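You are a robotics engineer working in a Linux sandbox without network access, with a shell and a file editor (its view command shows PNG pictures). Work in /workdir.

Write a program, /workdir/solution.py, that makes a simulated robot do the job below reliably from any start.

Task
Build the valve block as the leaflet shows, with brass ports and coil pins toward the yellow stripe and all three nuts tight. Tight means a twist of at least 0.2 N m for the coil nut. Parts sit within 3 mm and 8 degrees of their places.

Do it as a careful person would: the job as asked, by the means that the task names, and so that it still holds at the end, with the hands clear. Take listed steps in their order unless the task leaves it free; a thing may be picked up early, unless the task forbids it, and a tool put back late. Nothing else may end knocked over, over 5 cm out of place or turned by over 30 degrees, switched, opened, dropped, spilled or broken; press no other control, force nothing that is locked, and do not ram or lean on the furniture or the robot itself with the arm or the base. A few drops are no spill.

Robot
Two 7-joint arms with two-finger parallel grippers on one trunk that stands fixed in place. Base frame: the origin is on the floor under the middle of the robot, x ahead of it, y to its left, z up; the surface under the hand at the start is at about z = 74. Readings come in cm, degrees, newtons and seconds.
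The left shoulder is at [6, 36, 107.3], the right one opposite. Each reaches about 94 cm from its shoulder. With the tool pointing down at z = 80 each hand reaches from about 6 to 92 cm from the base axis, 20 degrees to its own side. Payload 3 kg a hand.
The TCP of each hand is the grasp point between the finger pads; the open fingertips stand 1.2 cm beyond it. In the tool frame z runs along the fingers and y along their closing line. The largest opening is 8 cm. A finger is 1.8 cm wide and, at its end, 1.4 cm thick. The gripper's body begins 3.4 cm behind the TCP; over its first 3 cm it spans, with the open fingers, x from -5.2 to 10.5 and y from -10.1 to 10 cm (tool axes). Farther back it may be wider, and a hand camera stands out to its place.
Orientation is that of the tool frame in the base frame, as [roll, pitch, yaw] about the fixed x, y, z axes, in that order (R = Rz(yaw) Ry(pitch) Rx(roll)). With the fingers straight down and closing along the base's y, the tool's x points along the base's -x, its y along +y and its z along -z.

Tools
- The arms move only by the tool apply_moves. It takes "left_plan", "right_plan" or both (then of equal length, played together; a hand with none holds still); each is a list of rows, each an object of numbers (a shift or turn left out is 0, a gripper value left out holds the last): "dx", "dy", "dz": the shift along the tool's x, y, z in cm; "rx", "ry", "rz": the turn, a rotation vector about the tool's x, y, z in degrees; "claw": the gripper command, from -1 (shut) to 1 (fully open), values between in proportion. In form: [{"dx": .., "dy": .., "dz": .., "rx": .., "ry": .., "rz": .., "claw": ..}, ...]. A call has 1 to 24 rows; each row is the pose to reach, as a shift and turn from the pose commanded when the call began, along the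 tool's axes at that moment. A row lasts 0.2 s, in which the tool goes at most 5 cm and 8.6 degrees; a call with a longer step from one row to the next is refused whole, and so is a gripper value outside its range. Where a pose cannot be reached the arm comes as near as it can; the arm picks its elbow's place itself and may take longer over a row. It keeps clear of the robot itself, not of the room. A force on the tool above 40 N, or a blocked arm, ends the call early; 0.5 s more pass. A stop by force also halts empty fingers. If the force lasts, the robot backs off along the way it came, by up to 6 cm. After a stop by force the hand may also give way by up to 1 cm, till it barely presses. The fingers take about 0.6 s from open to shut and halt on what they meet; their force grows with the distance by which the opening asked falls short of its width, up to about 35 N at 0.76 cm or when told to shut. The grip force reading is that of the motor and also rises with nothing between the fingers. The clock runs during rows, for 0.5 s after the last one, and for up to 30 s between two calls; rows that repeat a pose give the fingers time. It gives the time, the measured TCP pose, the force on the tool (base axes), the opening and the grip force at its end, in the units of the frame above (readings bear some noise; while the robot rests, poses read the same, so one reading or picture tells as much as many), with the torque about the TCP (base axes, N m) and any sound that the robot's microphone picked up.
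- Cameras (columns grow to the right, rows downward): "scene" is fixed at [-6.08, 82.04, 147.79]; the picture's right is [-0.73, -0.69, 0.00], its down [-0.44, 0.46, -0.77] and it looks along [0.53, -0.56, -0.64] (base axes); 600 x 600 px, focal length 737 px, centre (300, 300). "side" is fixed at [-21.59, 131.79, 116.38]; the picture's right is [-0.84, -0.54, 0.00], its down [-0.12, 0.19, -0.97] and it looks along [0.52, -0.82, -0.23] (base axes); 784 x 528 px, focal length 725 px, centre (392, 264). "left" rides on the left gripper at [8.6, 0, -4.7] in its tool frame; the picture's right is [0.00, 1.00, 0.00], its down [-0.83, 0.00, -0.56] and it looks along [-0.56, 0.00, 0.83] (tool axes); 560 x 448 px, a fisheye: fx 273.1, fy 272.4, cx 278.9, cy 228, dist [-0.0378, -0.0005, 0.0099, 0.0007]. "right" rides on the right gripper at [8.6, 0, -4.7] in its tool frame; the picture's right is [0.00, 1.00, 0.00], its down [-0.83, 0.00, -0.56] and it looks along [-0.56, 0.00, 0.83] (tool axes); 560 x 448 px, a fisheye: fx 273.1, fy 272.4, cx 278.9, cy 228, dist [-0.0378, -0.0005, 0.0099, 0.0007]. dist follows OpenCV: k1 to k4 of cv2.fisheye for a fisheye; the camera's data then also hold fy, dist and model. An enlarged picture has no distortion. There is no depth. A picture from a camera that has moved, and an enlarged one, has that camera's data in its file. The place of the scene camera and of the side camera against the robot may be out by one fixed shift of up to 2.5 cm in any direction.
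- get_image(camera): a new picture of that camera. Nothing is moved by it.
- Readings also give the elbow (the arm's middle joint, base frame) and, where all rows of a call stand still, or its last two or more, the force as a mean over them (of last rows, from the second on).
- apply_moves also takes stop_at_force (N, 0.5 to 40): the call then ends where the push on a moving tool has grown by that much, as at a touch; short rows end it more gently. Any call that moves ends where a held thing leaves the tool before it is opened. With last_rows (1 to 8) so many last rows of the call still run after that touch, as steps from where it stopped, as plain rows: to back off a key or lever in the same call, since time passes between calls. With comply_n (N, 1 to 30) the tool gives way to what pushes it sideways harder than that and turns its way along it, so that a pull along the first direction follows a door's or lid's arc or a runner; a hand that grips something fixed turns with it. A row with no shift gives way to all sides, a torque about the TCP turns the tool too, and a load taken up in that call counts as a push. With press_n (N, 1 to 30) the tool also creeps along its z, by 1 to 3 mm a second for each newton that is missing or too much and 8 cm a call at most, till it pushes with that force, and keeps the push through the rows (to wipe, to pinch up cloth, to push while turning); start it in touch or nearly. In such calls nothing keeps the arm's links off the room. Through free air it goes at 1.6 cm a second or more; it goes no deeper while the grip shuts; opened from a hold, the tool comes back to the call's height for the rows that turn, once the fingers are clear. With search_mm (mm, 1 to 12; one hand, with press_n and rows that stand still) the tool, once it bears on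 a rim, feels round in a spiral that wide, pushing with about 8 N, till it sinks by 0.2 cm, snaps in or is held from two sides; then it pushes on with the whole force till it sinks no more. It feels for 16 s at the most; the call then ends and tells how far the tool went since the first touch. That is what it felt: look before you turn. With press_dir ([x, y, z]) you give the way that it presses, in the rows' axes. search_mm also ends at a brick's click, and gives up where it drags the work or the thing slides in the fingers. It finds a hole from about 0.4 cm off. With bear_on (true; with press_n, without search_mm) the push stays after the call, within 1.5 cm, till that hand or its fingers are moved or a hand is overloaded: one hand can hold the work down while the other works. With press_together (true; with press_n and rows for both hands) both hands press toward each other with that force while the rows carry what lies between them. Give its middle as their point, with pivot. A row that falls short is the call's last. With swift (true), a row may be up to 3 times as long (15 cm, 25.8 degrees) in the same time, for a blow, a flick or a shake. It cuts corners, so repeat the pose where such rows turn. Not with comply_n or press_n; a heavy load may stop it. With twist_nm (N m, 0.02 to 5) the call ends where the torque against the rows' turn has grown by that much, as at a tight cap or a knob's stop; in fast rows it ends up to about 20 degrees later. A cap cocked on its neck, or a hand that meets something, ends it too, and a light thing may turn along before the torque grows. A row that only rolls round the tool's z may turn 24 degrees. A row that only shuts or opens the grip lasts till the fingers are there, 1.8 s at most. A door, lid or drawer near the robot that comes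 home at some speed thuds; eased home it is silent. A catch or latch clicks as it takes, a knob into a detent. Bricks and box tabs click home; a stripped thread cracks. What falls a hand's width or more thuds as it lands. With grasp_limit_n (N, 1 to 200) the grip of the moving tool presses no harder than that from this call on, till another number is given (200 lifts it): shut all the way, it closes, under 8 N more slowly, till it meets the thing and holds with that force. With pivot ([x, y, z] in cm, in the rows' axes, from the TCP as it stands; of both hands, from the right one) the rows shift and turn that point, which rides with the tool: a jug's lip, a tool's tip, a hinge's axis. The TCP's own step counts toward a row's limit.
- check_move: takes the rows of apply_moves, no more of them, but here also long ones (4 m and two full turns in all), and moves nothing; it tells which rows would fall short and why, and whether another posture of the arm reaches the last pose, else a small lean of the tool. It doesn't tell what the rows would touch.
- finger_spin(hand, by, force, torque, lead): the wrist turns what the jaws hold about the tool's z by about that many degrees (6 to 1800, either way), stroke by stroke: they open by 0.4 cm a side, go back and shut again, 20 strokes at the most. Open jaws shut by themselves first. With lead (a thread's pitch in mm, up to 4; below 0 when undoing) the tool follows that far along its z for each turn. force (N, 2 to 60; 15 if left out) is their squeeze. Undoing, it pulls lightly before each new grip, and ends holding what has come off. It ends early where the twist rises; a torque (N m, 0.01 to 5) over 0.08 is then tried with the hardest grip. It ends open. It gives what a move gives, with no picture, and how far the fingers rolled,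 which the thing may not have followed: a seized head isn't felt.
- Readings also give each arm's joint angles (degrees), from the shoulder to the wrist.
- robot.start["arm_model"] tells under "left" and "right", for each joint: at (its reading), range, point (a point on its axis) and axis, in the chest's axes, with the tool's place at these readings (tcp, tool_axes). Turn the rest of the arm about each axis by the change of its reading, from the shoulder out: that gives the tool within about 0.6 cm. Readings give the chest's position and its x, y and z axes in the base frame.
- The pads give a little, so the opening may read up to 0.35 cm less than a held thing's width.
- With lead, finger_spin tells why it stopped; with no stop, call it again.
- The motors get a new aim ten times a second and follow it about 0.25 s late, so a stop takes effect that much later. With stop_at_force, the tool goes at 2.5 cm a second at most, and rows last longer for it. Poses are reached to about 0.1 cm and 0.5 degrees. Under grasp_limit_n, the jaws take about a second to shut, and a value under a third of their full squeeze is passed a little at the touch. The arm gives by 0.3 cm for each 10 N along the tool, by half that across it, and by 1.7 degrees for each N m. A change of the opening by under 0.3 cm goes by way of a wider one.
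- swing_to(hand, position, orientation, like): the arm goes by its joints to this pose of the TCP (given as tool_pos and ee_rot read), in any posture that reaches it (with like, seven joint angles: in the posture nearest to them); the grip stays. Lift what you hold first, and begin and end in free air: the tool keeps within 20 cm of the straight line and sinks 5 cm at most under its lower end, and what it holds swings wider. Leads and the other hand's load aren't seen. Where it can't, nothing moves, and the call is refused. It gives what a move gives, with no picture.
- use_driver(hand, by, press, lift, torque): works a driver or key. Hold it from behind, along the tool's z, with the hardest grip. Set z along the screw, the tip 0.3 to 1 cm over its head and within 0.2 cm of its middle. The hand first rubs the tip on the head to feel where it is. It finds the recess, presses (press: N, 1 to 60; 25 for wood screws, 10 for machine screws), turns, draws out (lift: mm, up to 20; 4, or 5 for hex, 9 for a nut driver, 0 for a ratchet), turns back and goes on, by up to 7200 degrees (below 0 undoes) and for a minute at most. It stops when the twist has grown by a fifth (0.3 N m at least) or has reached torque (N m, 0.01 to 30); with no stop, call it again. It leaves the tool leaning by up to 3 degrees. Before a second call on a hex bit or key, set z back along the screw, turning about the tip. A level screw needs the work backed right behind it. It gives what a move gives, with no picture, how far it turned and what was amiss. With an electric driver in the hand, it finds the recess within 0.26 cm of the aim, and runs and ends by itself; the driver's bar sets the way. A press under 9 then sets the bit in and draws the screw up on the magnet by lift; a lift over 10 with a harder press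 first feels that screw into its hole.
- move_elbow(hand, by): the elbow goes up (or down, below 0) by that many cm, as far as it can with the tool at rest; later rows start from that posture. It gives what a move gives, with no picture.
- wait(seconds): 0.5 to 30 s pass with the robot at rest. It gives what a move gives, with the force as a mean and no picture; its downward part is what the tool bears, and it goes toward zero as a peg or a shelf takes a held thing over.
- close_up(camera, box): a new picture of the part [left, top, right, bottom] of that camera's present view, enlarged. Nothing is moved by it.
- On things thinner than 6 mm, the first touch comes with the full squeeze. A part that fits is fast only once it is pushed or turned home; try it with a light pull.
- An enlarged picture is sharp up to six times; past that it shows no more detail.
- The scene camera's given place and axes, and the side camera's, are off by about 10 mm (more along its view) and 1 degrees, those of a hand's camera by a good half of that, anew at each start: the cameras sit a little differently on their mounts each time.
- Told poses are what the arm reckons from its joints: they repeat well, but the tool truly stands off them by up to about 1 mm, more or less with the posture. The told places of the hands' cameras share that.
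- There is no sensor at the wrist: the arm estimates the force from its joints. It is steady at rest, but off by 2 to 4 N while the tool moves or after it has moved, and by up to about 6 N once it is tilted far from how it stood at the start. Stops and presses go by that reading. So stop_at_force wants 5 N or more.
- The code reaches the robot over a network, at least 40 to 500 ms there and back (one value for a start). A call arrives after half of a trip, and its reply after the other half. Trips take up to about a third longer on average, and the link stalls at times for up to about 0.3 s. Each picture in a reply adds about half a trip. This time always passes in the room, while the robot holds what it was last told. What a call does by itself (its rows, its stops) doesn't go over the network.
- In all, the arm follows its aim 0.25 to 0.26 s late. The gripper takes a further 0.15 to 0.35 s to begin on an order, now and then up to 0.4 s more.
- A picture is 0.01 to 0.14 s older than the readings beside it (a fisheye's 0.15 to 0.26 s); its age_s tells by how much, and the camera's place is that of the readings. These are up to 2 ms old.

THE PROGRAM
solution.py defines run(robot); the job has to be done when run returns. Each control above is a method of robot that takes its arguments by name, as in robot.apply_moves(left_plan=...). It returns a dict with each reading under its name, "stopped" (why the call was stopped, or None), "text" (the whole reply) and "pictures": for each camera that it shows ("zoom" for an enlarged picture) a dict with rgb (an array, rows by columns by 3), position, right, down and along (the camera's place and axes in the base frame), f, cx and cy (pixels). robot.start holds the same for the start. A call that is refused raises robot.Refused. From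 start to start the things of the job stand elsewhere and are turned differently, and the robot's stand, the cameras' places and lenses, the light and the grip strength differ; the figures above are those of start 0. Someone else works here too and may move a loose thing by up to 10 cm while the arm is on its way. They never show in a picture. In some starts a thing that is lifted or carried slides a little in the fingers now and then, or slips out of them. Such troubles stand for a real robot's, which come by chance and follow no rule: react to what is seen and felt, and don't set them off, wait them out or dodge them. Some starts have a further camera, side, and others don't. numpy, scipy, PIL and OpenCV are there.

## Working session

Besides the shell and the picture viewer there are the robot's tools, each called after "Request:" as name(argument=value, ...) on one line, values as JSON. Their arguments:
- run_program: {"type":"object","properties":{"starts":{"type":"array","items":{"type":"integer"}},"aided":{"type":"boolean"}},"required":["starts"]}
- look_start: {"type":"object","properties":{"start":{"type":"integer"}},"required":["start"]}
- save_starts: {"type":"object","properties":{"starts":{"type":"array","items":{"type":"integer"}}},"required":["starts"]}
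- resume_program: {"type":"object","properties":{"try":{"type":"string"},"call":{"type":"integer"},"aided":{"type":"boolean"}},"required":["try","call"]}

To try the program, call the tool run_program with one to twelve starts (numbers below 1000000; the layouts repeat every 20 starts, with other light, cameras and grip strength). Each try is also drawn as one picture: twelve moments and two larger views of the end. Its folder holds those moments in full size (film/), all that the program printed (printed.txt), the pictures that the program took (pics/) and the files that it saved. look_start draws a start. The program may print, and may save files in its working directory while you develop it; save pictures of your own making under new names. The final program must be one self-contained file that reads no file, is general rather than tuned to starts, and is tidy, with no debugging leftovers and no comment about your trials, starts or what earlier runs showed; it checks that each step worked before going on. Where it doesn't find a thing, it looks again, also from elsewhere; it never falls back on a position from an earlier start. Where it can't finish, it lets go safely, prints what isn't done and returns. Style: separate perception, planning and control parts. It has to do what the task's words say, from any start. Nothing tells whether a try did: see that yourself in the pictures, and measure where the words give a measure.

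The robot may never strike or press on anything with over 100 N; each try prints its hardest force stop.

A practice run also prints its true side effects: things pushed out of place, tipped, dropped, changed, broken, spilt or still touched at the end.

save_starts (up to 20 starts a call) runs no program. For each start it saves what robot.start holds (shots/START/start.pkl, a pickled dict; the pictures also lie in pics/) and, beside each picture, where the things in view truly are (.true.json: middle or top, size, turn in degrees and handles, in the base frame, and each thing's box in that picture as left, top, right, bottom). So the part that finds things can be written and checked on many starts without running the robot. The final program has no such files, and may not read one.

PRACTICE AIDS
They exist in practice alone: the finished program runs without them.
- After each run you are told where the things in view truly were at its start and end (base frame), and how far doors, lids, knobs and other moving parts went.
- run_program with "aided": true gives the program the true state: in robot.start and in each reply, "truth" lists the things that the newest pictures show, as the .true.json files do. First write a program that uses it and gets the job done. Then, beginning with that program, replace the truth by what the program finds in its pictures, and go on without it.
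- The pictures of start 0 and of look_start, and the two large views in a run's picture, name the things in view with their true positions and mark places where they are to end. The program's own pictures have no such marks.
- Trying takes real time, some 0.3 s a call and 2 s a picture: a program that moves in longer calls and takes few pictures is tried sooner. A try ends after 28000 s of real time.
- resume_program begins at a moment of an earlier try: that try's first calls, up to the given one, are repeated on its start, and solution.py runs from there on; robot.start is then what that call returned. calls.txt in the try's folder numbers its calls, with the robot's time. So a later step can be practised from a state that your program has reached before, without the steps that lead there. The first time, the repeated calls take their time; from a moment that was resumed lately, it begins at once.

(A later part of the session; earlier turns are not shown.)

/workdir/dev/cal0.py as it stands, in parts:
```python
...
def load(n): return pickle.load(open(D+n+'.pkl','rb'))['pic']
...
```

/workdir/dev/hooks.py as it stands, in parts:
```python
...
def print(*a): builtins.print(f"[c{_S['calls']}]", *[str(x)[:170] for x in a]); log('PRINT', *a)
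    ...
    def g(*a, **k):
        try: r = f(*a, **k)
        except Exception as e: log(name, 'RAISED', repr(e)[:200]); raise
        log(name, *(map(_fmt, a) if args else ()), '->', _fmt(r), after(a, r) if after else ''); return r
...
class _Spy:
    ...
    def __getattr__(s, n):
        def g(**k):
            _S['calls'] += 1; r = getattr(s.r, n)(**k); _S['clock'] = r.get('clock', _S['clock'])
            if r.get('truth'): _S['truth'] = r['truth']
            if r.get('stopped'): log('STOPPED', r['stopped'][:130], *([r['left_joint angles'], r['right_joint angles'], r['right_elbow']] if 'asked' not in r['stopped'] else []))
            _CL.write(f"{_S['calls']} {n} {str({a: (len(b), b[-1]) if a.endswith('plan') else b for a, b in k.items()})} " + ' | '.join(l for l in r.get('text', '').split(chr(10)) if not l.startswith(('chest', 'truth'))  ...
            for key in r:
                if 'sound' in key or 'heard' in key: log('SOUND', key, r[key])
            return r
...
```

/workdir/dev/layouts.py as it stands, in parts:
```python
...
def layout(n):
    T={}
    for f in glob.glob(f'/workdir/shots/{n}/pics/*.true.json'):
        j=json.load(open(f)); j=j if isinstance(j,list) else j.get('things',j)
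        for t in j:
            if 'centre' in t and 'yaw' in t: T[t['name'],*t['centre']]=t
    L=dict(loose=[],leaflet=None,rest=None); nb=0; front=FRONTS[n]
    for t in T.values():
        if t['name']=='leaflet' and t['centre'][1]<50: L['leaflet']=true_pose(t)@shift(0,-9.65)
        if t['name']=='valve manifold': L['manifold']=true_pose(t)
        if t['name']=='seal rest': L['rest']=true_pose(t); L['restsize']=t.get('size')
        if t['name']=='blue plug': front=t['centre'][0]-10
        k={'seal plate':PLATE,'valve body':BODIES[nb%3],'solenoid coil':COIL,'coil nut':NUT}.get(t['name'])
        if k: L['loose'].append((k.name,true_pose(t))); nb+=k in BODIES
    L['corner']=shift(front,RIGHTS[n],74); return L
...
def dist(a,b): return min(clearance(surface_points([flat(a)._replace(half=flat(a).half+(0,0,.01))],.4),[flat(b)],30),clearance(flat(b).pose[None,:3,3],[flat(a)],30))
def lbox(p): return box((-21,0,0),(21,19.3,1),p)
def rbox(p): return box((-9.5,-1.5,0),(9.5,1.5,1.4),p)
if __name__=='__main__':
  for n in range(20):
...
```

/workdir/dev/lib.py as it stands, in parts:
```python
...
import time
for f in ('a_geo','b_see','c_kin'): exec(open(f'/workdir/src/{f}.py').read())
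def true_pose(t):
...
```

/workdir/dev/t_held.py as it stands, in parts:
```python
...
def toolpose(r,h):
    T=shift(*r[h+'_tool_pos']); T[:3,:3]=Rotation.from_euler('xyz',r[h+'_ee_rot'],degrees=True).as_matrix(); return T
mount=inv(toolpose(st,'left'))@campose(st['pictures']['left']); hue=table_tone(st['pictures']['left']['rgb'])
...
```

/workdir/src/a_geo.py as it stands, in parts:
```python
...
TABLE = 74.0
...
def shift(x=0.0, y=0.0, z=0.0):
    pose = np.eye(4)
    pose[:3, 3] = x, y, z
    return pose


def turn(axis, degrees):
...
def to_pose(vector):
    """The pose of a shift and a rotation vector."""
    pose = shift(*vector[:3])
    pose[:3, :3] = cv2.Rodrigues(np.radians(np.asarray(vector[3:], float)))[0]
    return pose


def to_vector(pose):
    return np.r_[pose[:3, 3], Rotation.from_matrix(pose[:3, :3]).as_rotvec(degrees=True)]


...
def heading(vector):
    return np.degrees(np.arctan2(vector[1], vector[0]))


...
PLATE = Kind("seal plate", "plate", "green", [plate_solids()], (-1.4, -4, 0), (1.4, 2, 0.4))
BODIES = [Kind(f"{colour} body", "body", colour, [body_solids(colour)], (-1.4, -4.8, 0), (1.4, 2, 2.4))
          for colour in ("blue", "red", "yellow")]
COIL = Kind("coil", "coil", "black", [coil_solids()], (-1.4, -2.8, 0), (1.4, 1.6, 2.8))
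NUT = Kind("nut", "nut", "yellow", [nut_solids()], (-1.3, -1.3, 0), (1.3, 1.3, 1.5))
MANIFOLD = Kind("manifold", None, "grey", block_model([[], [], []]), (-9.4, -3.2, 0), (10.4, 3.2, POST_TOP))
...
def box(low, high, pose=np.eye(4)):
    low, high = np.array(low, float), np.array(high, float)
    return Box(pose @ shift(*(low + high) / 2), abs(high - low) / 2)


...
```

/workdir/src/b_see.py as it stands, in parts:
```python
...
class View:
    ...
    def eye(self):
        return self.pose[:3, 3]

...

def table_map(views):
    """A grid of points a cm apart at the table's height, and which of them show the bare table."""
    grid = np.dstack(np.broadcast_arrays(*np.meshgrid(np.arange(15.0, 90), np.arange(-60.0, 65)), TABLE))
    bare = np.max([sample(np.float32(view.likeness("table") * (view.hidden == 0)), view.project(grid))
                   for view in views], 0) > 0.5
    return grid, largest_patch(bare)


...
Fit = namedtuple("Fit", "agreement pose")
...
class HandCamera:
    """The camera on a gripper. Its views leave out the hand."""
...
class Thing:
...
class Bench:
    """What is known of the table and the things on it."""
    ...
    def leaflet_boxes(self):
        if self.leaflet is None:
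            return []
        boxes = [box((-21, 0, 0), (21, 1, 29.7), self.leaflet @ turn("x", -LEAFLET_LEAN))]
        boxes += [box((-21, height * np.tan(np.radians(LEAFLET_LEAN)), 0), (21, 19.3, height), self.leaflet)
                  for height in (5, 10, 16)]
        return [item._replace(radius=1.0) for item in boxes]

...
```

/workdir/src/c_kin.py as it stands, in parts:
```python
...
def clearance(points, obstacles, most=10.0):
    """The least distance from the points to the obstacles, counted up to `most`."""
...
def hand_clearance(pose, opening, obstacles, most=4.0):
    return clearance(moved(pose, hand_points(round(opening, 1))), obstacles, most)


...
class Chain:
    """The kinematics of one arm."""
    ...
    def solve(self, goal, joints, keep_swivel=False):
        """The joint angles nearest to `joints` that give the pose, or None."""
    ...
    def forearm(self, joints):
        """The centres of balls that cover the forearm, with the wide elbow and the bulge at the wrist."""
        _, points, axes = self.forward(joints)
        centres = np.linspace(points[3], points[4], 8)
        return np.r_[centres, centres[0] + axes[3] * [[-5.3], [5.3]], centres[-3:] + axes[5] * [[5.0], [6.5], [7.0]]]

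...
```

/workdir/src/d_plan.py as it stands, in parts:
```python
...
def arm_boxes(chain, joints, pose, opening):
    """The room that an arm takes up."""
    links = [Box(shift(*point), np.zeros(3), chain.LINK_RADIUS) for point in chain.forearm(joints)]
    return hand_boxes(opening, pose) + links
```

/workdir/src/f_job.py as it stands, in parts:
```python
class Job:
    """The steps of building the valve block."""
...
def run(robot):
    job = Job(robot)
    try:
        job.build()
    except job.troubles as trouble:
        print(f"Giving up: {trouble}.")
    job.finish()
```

```bash
cd /workdir; cat > dev/mock.py <<'E'
import os; os.environ['OPENBLAS_NUM_THREADS']='1'
from layouts import *
for f in ('a_geo','b_see','c_kin','d_plan','e_ctl','f_job'): exec(compile(open(f'/workdir/src/{f}.py').read(),f'/workdir/src/{f}.py','exec'))
K={k.name:k for k in (PLATE,*BODIES,COIL,NUT)}
def randomised(n):
    L=layout(n%20); L['corner'][0,3]=min(L['corner'][0,3],min(p[0,3] for _,p in L['loose'])-3)
    if n<20: return L
    r=np.random.default_rng(n); J=lambda p,d,a: shift(*(p[:2,3]+r.uniform(-d,d,2)),p[2,3])@turn('z',heading(p[:3,0])+r.uniform(-a,a))
    plates=[Thing(PLATE,p).box() for k,p in L['loose'] if k=='seal plate']
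    while True:
        lf,m=J(L['leaflet'],3,5),J(L['manifold'],4,180); M=Thing(MANIFOLD,m).box()
        if dist(M,lbox(lf))>4 and m[0,3]<63 and all(dist(b,M)>4 and dist(b,lbox(lf))>4 for b in plates): break
    L['leaflet'],L['manifold']=lf,m; out=[]; placed=plates+[lbox(lf),rbox(L['rest'])]
    for k,p in L['loose']:
        i=0
        while k!='seal plate':
            i+=1; q=J(p,5+i/20,180); b=Thing(K[k],q).box()
            if dist(b,M)>1.5 and all(dist(b,o)>2.5 for o in placed) and (q-L['corner'])[:2,3].min()>3.5 and min(norm(q[:2,3]-(6,s)) for s in(36,-36))<84: p=q; placed.append(b); break
        out.append((k,p))
    L['loose']=out; return L
class Dummy:
    def without(s,b): return s
    def corrected(s,e): return s
class Mock:
    class Refused(Exception): pass
    def __init__(s,n):
        s.start=pickle.load(open(f'/workdir/shots/{n%20}/start.pkl','rb')); s.L=randomised(n); s.r=dict(s.start); s.notes=[]; s.t=0; s.tw=0
        s.chain={h:Chain(s.start,h) for h in('left','right')}; s.q={h:np.array(s.start[h+'_joint angles']) for h in s.chain}; s.w={h:8. for h in s.chain}
        s.p={h:shift(*s.start[h+'_tool_pos'])@to_pose(np.r_[0,0,0,Rotation.from_euler('xyz',s.start[h+'_ee_rot'],degrees=True).as_rotvec(degrees=True)]) for h in s.chain}
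        c=s.L['corner']; s.walls=[box((4,-40,0),(80,-12.3,90),c),box((9,-40,0),(13,-8,90),c)]; s.loose=[Thing(K[k],p) for k,p in s.L['loose']]
    def note(s,x):
        x=f'{x}@{sum(map(len,s.job.bench.stacks))}'
        if x not in s.notes: s.notes.append(x)
    def reply(s,stopped=None):
        for h in s.chain: s.r.update({h+'_tool_pos':s.p[h][:3,3],h+'_ee_rot':Rotation.from_matrix(s.p[h][:3,:3]).as_euler('xyz',degrees=True),h+'_joint angles':s.q[h],h+'_width':s.w[h]})
        s.t+=1; return dict(s.r,stopped=stopped)
    def check(s,h):
        c,q=s.chain[h],s.q[h]; o='left' if h=='right' else 'right'
        if (q<c.low).any() or (q>c.high).any(): s.note(f'LIMIT{h[0]}{np.argmax((q<c.low)|(q>c.high))+1}')
        if h=='right' and (clearance(c.forearm(q),s.walls)<5.6 or hand_clearance(s.p[h],s.w[h],s.walls)<=0): s.note('WALL')
        if clearance(c.forearm(q),s.job.bench.leaflet_boxes())<5 or hand_clearance(s.p[h],s.w[h],s.job.bench.leaflet_boxes())<-.5: s.note('LEAFLET')
        B=arm_boxes(s.chain[o],s.q[o],s.p[o],s.w[o])
        if clearance(c.forearm(q),B)<6 or hand_clearance(s.p[h],s.w[h],B)<1: s.note('ARMS')
    def apply_moves(s,left_plan=None,right_plan=None,stop_at_force=None,twist_nm=None,**k):
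        h,rows=('left',left_plan) if left_plan else ('right',right_plan); p0=s.p[h]; assert len(rows)<=24
        for i,row in enumerate(rows):
            p=p0@to_pose(np.array([row.get(a,0) for a in('dx','dy','dz','rx','ry','rz')])); v=to_vector(inv(s.p[h])@p); s.t+=.2
            if norm(v[:3])>5 or norm(v[3:])>(24 if norm(v[:5])<1e-3 else 8.6): raise s.Refused(f'step {v}')
            if stop_at_force and 0<v[2]<.07 and len(rows)>9 and i==len(rows)-8: return s.reply('force')
            if twist_nm and twist_nm<.5:
                s.tw+=v[5]
                if s.tw>440: return s.reply('the torque grew')
            elif twist_nm: s.tw=0
            q=s.chain[h].solve(p,s.q[h])
            if q is None: s.note('REACH'); break
            s.p[h],s.q[h]=p,q
            if norm(v)>1: s.check(h)
            if 'claw' in row: s.w[h]=(row['claw']+1)*4 or (2.7 if (len(rows)==1 or norm(v)<1e-3) and p[2,3]<86 and s.w[h]>0 else 0); s.t+=1
        return s.reply()
    def swing_to(s,hand,position,orientation,like): s.q[hand]=np.array(like); s.check(hand); s.t+=.7; return s.reply()
    def move_elbow(s,hand,by): return s.reply()
    def wait(s,seconds): return s.reply()
def patch(R):
    L=R.L; G=globals()
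    HandCamera.wide=lambda s:Dummy(); HandCamera.zoom=lambda s,*a:Dummy()
    def fx(b,v): b.leaflet,b.manifold=L['leaflet'],L['manifold']
    def fp(b,v,held=()):
        if not any(b.stacks) and not b.loose: b.loose=R.loose
        x,y=L['corner'][:2,3]; b.bare_spots=np.array([(i,j,74.) for i in np.arange(x+7,80,3) for j in np.arange(y+7,55,3) if clearance(np.array([[i,j,74.]]),[rbox(L['rest'])])>7])
        if hasattr(b,'rest'): b.rest=[rbox(L['rest'])]
    G['table_map']=lambda v:(lambda g:(g,(g[...,0]>=L['corner'][0,3])&(g[...,1]>=L['corner'][1,3])))(np.dstack(np.broadcast_arrays(*np.meshgrid(np.arange(15.0, 90), np.arange(-60.0, 65)), TABLE)))
    Bench.find_fixtures=fx; Bench.find_parts=fp; Bench.sight_manifold=lambda *a:None; Bench.sight_part=lambda *a:None
    Bench.sight_on_post=lambda b,v,k,s:(shift(z=.2) if k is NUT else np.eye(4)) if not R.visiting else None
    G.update(find_leaflet=lambda v:L['leaflet'],read_leaflet=lambda *a:BODIES,sight_bare_manifold=lambda v,p:Fit(1,p),calibrate=lambda s,m,p:(np.eye(4),Fit(1,p)),sight_in_hand=lambda v,k,h,p:p)
_vs=Job.visit_station
def vs(j,*a):
    j.robot.visiting=True
    try: return _vs(j,*a)
    finally: j.robot.visiting=False
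Job.visit_station=vs
_tt=Job.turn_until_tight
def tt(j,p,s): j.robot.info.append(f'{p.turner.side[0]}{p.stroke:.0f}'); return _tt(j,p,s)
Job.turn_until_tight=tt
_sd=Job.set_down
def sd(j,a,*p): j.robot.info.append('R'+a.load.kind.layer[0]); return _sd(j,a,*p)
Job.set_down=sd
_ji=Job.__init__
def ji(j,r): r.job=j; _ji(j,r)
Job.__init__=ji
import builtins
def one(n):
    R=Mock(n); R.visiting=False; R.info=[]; patch(R); t=time.time(); globals()['print']=lambda x:R.note(x[:70])
    run(R); globals()['print']=builtins.print
    print(n,'ok' if len(R.job.tight)==3 else 'FAILED',*R.info,f'{R.t:.0f}/{time.time()-t:.0f}s',*R.notes,flush=True); return R
if __name__=='__main__':
    for n in eval(sys.argv[1]): one(n)
E
cat > dev/mock.sh <<'E'
cd /workdir/dev; (python3 mock.py "list($1)[0::2]" > /tmp/a.txt 2>&1 & python3 mock.py "list($1)[1::2]" > /tmp/b.txt 2>&1; wait); sort -n /tmp/a.txt /tmp/b.txt | cut -c1-${2:-260}
E
sh dev/mock.sh 'range(20)'
```

```text
                                                                                                                                                          ~~~~^^^^^^^^^^^
                                                                                                                                                          ~~~~^^^^^^^^^^^
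                                ~~~^^^
                                ~~~^^^
                        ~~~^^^^^^^^^^^^^^^^^^^^^^^^^^^^^^^
                        ~~~^^^^^^^^^^^^^^^^^^^^^^^^^^^^^^^
    bodies = self.get_ready()
    bodies = self.get_ready()
    def rbox(p): return box((-9.5,-1.5,0),(9.5,1.5,1.4),p)
    def rbox(p): return box((-9.5,-1.5,0),(9.5,1.5,1.4),p)
    for n in eval(sys.argv[1]): one(n)
    for n in eval(sys.argv[1]): one(n)
    job.build()
    job.build()
    run(R); globals()['print']=builtins.print
    run(R); globals()['print']=builtins.print
    self.bench.find_parts(views)
    self.bench.find_parts(views)
    x,y=L['corner'][:2,3]; b.bare_spots=np.array([(i,j,74.) for i in np.arange(x+7,80,3) for j in np.arange(y+7,55,3) if clearance(np.array([[i,j,74.]]),[rbox(L['rest'])])>7])
    x,y=L['corner'][:2,3]; b.bare_spots=np.array([(i,j,74.) for i in np.arange(x+7,80,3) for j in np.arange(y+7,55,3) if clearance(np.array([[i,j,74.]]),[rbox(L['rest'])])>7])
    ~~~^^^
    ~~~^^^
    ~~~~~~~~~^^
    ~~~~~~~~~^^
    ~~~~~~~~~~~~~~~~~~~~~^^^^^^^
    ~~~~~~~~~~~~~~~~~~~~~^^^^^^^
  File "/workdir/dev/layouts.py", line 23, in rbox
  File "/workdir/dev/layouts.py", line 23, in rbox
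  File "/workdir/dev/mock.py", line 69, in fp
  File "/workdir/dev/mock.py", line 69, in fp
  File "/workdir/dev/mock.py", line 93, in one
  File "/workdir/dev/mock.py", line 93, in one
  File "/workdir/dev/mock.py", line 96, in <module>
  File "/workdir/dev/mock.py", line 96, in <module>
  File "/workdir/src/f_job.py", line 316, in build
  File "/workdir/src/f_job.py", line 316, in build
  File "/workdir/src/f_job.py", line 341, in run
  File "/workdir/src/f_job.py", line 341, in run
  File "/workdir/src/f_job.py", line 85, in get_ready
  File "/workdir/src/f_job.py", line 85, in get_ready
  File "<string>", line 232, in box
  File "<string>", line 232, in box
0 ok l80 r100 l70 1326/33s
Traceback (most recent call last):
Traceback (most recent call last):
ValueError: matmul: Input operand 0 does not have enough dimensions (has 0, gufunc core with signature (n?,k),(k,m?)->(n?,m?) requires 1)
ValueError: matmul: Input operand 0 does not have enough dimensions (has 0, gufunc core with signature (n?,k),(k,m?)->(n?,m?) requires 1)
1 ok l90 l80 r70 1291/34s
2 ok Rb Rc r30 l40 l70 1480/31s ARMS@12
3 ok l70 r100 r40 1413/34s Tightening nut 2: no clear way for the arm.@12
5 ok l90 l70 r80 1257/33s
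7 ok l90 l70 l70 1313/32s
```

```bash
cd /workdir && ls && wc -l src/* dev/* && cat src/a_geo.py
```

```text
__pycache__
dev
pics
runs
shots
solution.py
src
start0
view
   247 src/a_geo.py
   611 src/b_see.py
   182 src/c_kin.py
   191 src/d_plan.py
   125 src/e_ctl.py
   344 src/f_job.py
    40 dev/C.pkl
    56 dev/base.py
     3 dev/build.sh
     2 dev/cal0.npy
    47 dev/cal0.py
    22 dev/col.py
    62 dev/collect.py
     2 dev/ctx.sh
     6 dev/data.py
     4 dev/ed.py
    61 dev/hooks.py
    15 dev/kin.py
    28 dev/layouts.py
    31 dev/lib.py
    22 dev/meas.py
    22 dev/meas2.py
     9 dev/meas3.py
    96 dev/mock.py
     1 dev/mock.sh
    14 dev/mont.py
    18 dev/orth.py
    25 dev/probe.py
    11 dev/summ.py
    20 dev/t_cal.py
    13 dev/t_held.py
    14 dev/t_k.py
    18 dev/t_part.py
    34 dev/t_plan.py
    27 dev/t_sur.py
    17 dev/t_v.py
     3 dev/t_w.py
    11 dev/t_x.py
    10 dev/tw.py
    24 dev/x1.py
    24 dev/x2.py
  2512 total
"""Builds the valve block of the leaflet: seal plates, bodies, coils, then tight nuts.

Lengths are in cm, angles in degrees, poses are 4 x 4 matrices in the base frame.
A part's own frame lies on its underside, on the axis of its bore; its ports or pins
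point along -y, as the manifold's yellow stripe does.
"""
import copy
import functools
import itertools
from collections import namedtuple

import cv2
import numpy as np
from numpy.linalg import inv, norm
from scipy.optimize import least_squares
from scipy.spatial.transform import Rotation

# ======================================================================================
# Geometry and the shapes of the things
# ======================================================================================

TABLE = 74.0
BLOCK_TOP = 2.8
POST_SHOULDER, POST_TOP = 8.0, 9.0
REST_HEIGHT = 1.4
STATIONS = (-5.5, 0.0, 5.5)
POST_Y = 1.0
LAYERS = ("plate", "body", "coil", "nut")
SEAT = {"plate": 2.8, "body": 3.2, "coil": 5.4, "nut": 8.2}
THREAD_PITCH = 0.15
LEAFLET_LEAN = 28.0
LEAFLET_BODIES = ((-6.6, 0, 7.4), (-2.9, 0, 6.7), (0.8, 0, 5.8))
UP, FRONT = np.array([0.0, 0.0, 1.0]), np.array([0.0, -1.0, 0.0])


class Failure(Exception):
    """A step did not work."""


def shift(x=0.0, y=0.0, z=0.0):
    pose = np.eye(4)
    pose[:3, 3] = x, y, z
    return pose


def turn(axis, degrees):
    i, j = {"x": (1, 2), "y": (2, 0), "z": (0, 1)}[axis]
    pose = np.eye(4)
    pose[i, i] = pose[j, j] = np.cos(np.radians(degrees))
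    pose[j, i] = np.sin(np.radians(degrees))
    pose[i, j] = -pose[j, i]
    return pose


def to_pose(vector):
    """The pose of a shift and a rotation vector."""
    pose = shift(*vector[:3])
    pose[:3, :3] = cv2.Rodrigues(np.radians(np.asarray(vector[3:], float)))[0]
    return pose


def to_vector(pose):
    return np.r_[pose[:3, 3], Rotation.from_matrix(pose[:3, :3]).as_rotvec(degrees=True)]


def moved(pose, points):
    return np.asarray(points, float) @ pose[:3, :3].T + pose[:3, 3]


def raised(pose, height):
    return shift(z=height) @ pose


def level(pose, height=TABLE):
    return raised(pose, height - pose[2, 3])


def upright(pose):
    return shift(*pose[:2, 3], TABLE) @ turn("z", heading(pose[:3, 0]))


def wrapped(degrees):
    return (degrees + 180.0) % 360.0 - 180.0


def heading(vector):
    return np.degrees(np.arctan2(vector[1], vector[0]))


def gap(a, b):
    """Distance and angle between two poses."""
    vector = to_vector(inv(a) @ b)
    return norm(vector[:3]), norm(vector[3:])


def near(a, b, distance, angle):
    return bool(np.all(np.array(gap(a, b)) <= (distance, angle)))


def hand_pose(position, yaw, pitch=0.0):
    """Fingers down; at yaw 0 the camera is on the robot's side, and pitch lifts it."""
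    return shift(*position) @ turn("z", yaw) @ turn("y", 180.0 + pitch)


def station_pose(station, height):
    return shift(STATIONS[station], POST_Y, height)


def corners(low, high):
    return np.array(list(itertools.product(*zip(low, high))), float)


def slab(low, high, corner=0.0, fillet=0.0):
    """Surface points of a box with rounded upright edges and rounded level edges."""
    low, high = np.array(low, float), np.array(high, float)
    if not corner:
        return corners(low, high)
    middle, inner = (low + high) / 2, (high - low) / 2 - (corner, corner, fillet)
    around, up = np.meshgrid(np.linspace(0, np.pi / 2, 5), np.linspace(0, np.pi / 2, 4 if fillet else 1))
    radius = corner - fillet + fillet * np.cos(up)
    octant = np.stack([radius * np.cos(around), radius * np.sin(around), fillet * np.sin(up)], -1)
    return np.concatenate([middle + sign * (inner + octant.reshape(-1, 3))
                           for sign in corners((-1, -1, -1), (1, 1, 1))])


def ring(centre, diameter, axis=2):
    angle = np.linspace(0, 2 * np.pi, 32, endpoint=False)
    circle = np.c_[np.cos(angle), np.sin(angle), 0 * angle] * diameter / 2
    return np.roll(circle, axis + 1, axis=1) + centre


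Solid = namedtuple("Solid", "points colour weight marks", defaults=(1.0, ()))
Mark = namedtuple("Mark", "points colour weight normal", defaults=(1.0, UP))


def plate_solids():
    holes = [((0, 0), 1.3), ((0, -2.9), 0.7), ((-0.65, -1.6), 0.42), ((0.65, -1.6), 0.42)]
    return [Solid(slab((-1.4, -4, 0), (1.4, 2, 0.4), 0.35), "green",
                  marks=[Mark(ring((*at, 0.4), size), "hole") for at, size in holes])]


def body_solids(colour):
    marks = [Mark(ring((0, 0, 2.2), 1.3), None, 2.0),
             Mark(corners((-0.55, -3.55, 2.2), (0.55, -2.45, 2.2)), "white", 0.5),
             Mark(ring((0, 0, 0), 1.3), None, normal=-UP)]
    return [Solid(slab((-1.4, -4, 0), (1.4, 2, 2.2), 0.25), colour, marks=marks),
            Solid(corners((-1.2, 1.75, 2.2), (1.2, 1.95, 2.4)), colour, 0.0),
            Solid(np.r_[ring((0, -4, 1.1), 1.2, 1), ring((0, -4.65, 1.1), 1.0, 1)], "yellow", 0.0),
            Solid(np.r_[ring((0, -4.65, 1.1), 0.9, 1), ring((0, -4.8, 1.1), 0.9, 1)], "blue", 0.0)]


def coil_solids():
    marks = [Mark(ring((0, 0, 2.8), 2.1), "grey", 2.0), Mark(ring((0, 0, 2.8), 1.3), "black"),
             Mark(ring((0, 0, 0), 1.3), "black", normal=-UP)]
    return [Solid(slab((-1.4, -1.6, 0), (1.4, 1.6, 2.8), 0.35), "black", marks=marks),
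            Solid(corners((-1.1, -1.9, 0.3), (1.1, -1.6, 2.5)), "white", 0.0),
            Solid(corners((-0.7, -2.8, 0.6), (0.7, -1.9, 1.9)), None, 0.0)]


def nut_solids():
    marks = [Mark(ring((0, 0, 1.5), 1.07), None, 2.0), Mark(ring((0, 0, 0), 1.07), None, 2.0, -UP)]
    return [Solid(np.r_[ring((0, 0, 0), 2.0), ring((0, 0, 0.3), 2.55), ring((0, 0, 1.5), 2.52)],
                  "yellow", marks=marks)]


def block_solids():
    marks = [Mark(corners((-8.45, -3.15, BLOCK_TOP), (8.45, 3.15, BLOCK_TOP)), "grey", 0.0)]
    marks += [Mark(ring((x + side, -0.6, BLOCK_TOP), 0.48), "black", 3.0)
              for x in STATIONS for side in (-0.65, 0.65)]
    marks.append(Mark(corners((-8.3, -3.2, 1.6), (8.3, -3.2, 2.3)), "yellow", 0.0, FRONT))
    return [Solid(slab((-8.5, -3.2, 0), (8.5, 3.2, BLOCK_TOP), 0.15, 0.15), "metal", marks=marks),
            Solid(np.r_[ring((8.5, 0, 1.4), 1.7, 0), ring((10.4, 0, 1.4), 1.1, 0)], "yellow", 0.0),
            Solid(np.r_[ring((-8.5, 0, 1.4), 1.6, 0), ring((-9.4, 0, 1.4), 1.2, 0)], None, 0.0)]


def post_solids(station, covered):
    """What shows of a station's post and dowel when they are covered up to that height."""
    x, solids = STATIONS[station], []
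    if covered < 3.9:
        solids.append(Solid(np.r_[ring((x, -1.9, covered), 0.6), ring((x, -1.9, 3.9), 0.6)], None, 0.0))
    if covered < POST_TOP:
        top = ring((x, POST_Y, POST_TOP), 0.8)
        rings = [ring((x, POST_Y, z), size) for z, size in ((covered, 1.2), (POST_SHOULDER, 1.2))
                 if covered < POST_SHOULDER]
        rings += [ring((x, POST_Y, covered), 1.0), ring((x, POST_Y, POST_TOP - 0.1), 1.0), top]
        solids.append(Solid(np.concatenate(rings), None, 0.5, [Mark(top, None)]))
    return solids


def solids_at(pose, solids):
    return [solid._replace(points=moved(pose, solid.points),
                           marks=[mark._replace(points=moved(pose, mark.points),
                                                normal=pose[:3, :3] @ mark.normal) for mark in solid.marks])
            for solid in solids]


class Kind:
    """A sort of thing: its main colour, its shape and the box that holds it."""

    def __init__(self, name, layer, colour, model, low, high):
        self.name, self.layer, self.colour, self.model = name, layer, colour, model
        self.low, self.high = np.array(low, float), np.array(high, float)
        self.middle = middle_of(model)


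def middle_of(model):
    return model[0][0].points.mean(0)


def block_model(stacks):
    """The manifold with the kinds of part that are stacked on its stations."""
    model = [block_solids()]
    for station, stack in enumerate(stacks):
        model += [solids_at(station_pose(station, SEAT[kind.layer]), kind.model[0]) for kind in stack]
        if len(stack) < len(LAYERS):
            model.append(post_solids(station, SEAT[LAYERS[len(stack)]]))
    return model


PLATE = Kind("seal plate", "plate", "green", [plate_solids()], (-1.4, -4, 0), (1.4, 2, 0.4))
BODIES = [Kind(f"{colour} body", "body", colour, [body_solids(colour)], (-1.4, -4.8, 0), (1.4, 2, 2.4))
          for colour in ("blue", "red", "yellow")]
COIL = Kind("coil", "coil", "black", [coil_solids()], (-1.4, -2.8, 0), (1.4, 1.6, 2.8))
NUT = Kind("nut", "nut", "yellow", [nut_solids()], (-1.3, -1.3, 0), (1.3, 1.3, 1.5))
MANIFOLD = Kind("manifold", None, "grey", block_model([[], [], []]), (-9.4, -3.2, 0), (10.4, 3.2, POST_TOP))

Box = namedtuple("Box", "pose half radius", defaults=(0.0,))


def box(low, high, pose=np.eye(4)):
    low, high = np.array(low, float), np.array(high, float)
    return Box(pose @ shift(*(low + high) / 2), abs(high - low) / 2)


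def hand_boxes(opening, pose=np.eye(4)):
    """The hand in its tool frame: fingers, body, side box, wrist, camera and its stalk."""
    pad = opening / 2
    camera = pose @ shift(8.6, 0, -4.7) @ turn("y", -34)
    fingers = [box((-0.9, side * inner, top), (0.9, side * outer, tip), pose) for side in (-1, 1)
               for inner, outer, top, tip in ((pad, pad + 1.45, -0.9, 1.2), (pad + 0.8, pad + 2.2, -1.9, -0.9),
                                              (pad + 0.8, pad + 3.0, -3.4, -1.9))]
    return fingers + [box((-2.1, -10.1, -6.5), (2.1, 10.1, -3.43), pose),
                      box((-3.1, -10.4, -17.5), (3.1, 10.4, -6.5), pose),
                      box((-5.2, -1.9, -10), (-2.1, 1.9, -4.53), pose),
                      box((-4.6, -4.6, -29), (4.6, 4.6, -10.5), pose),
                      box((-1.45, -1.45, -1.45), (1.45, 1.45, 1.45), camera),
                      box((-7.5, -0.7, -0.6), (-1.45, 0.7, 0.6), camera)]
```

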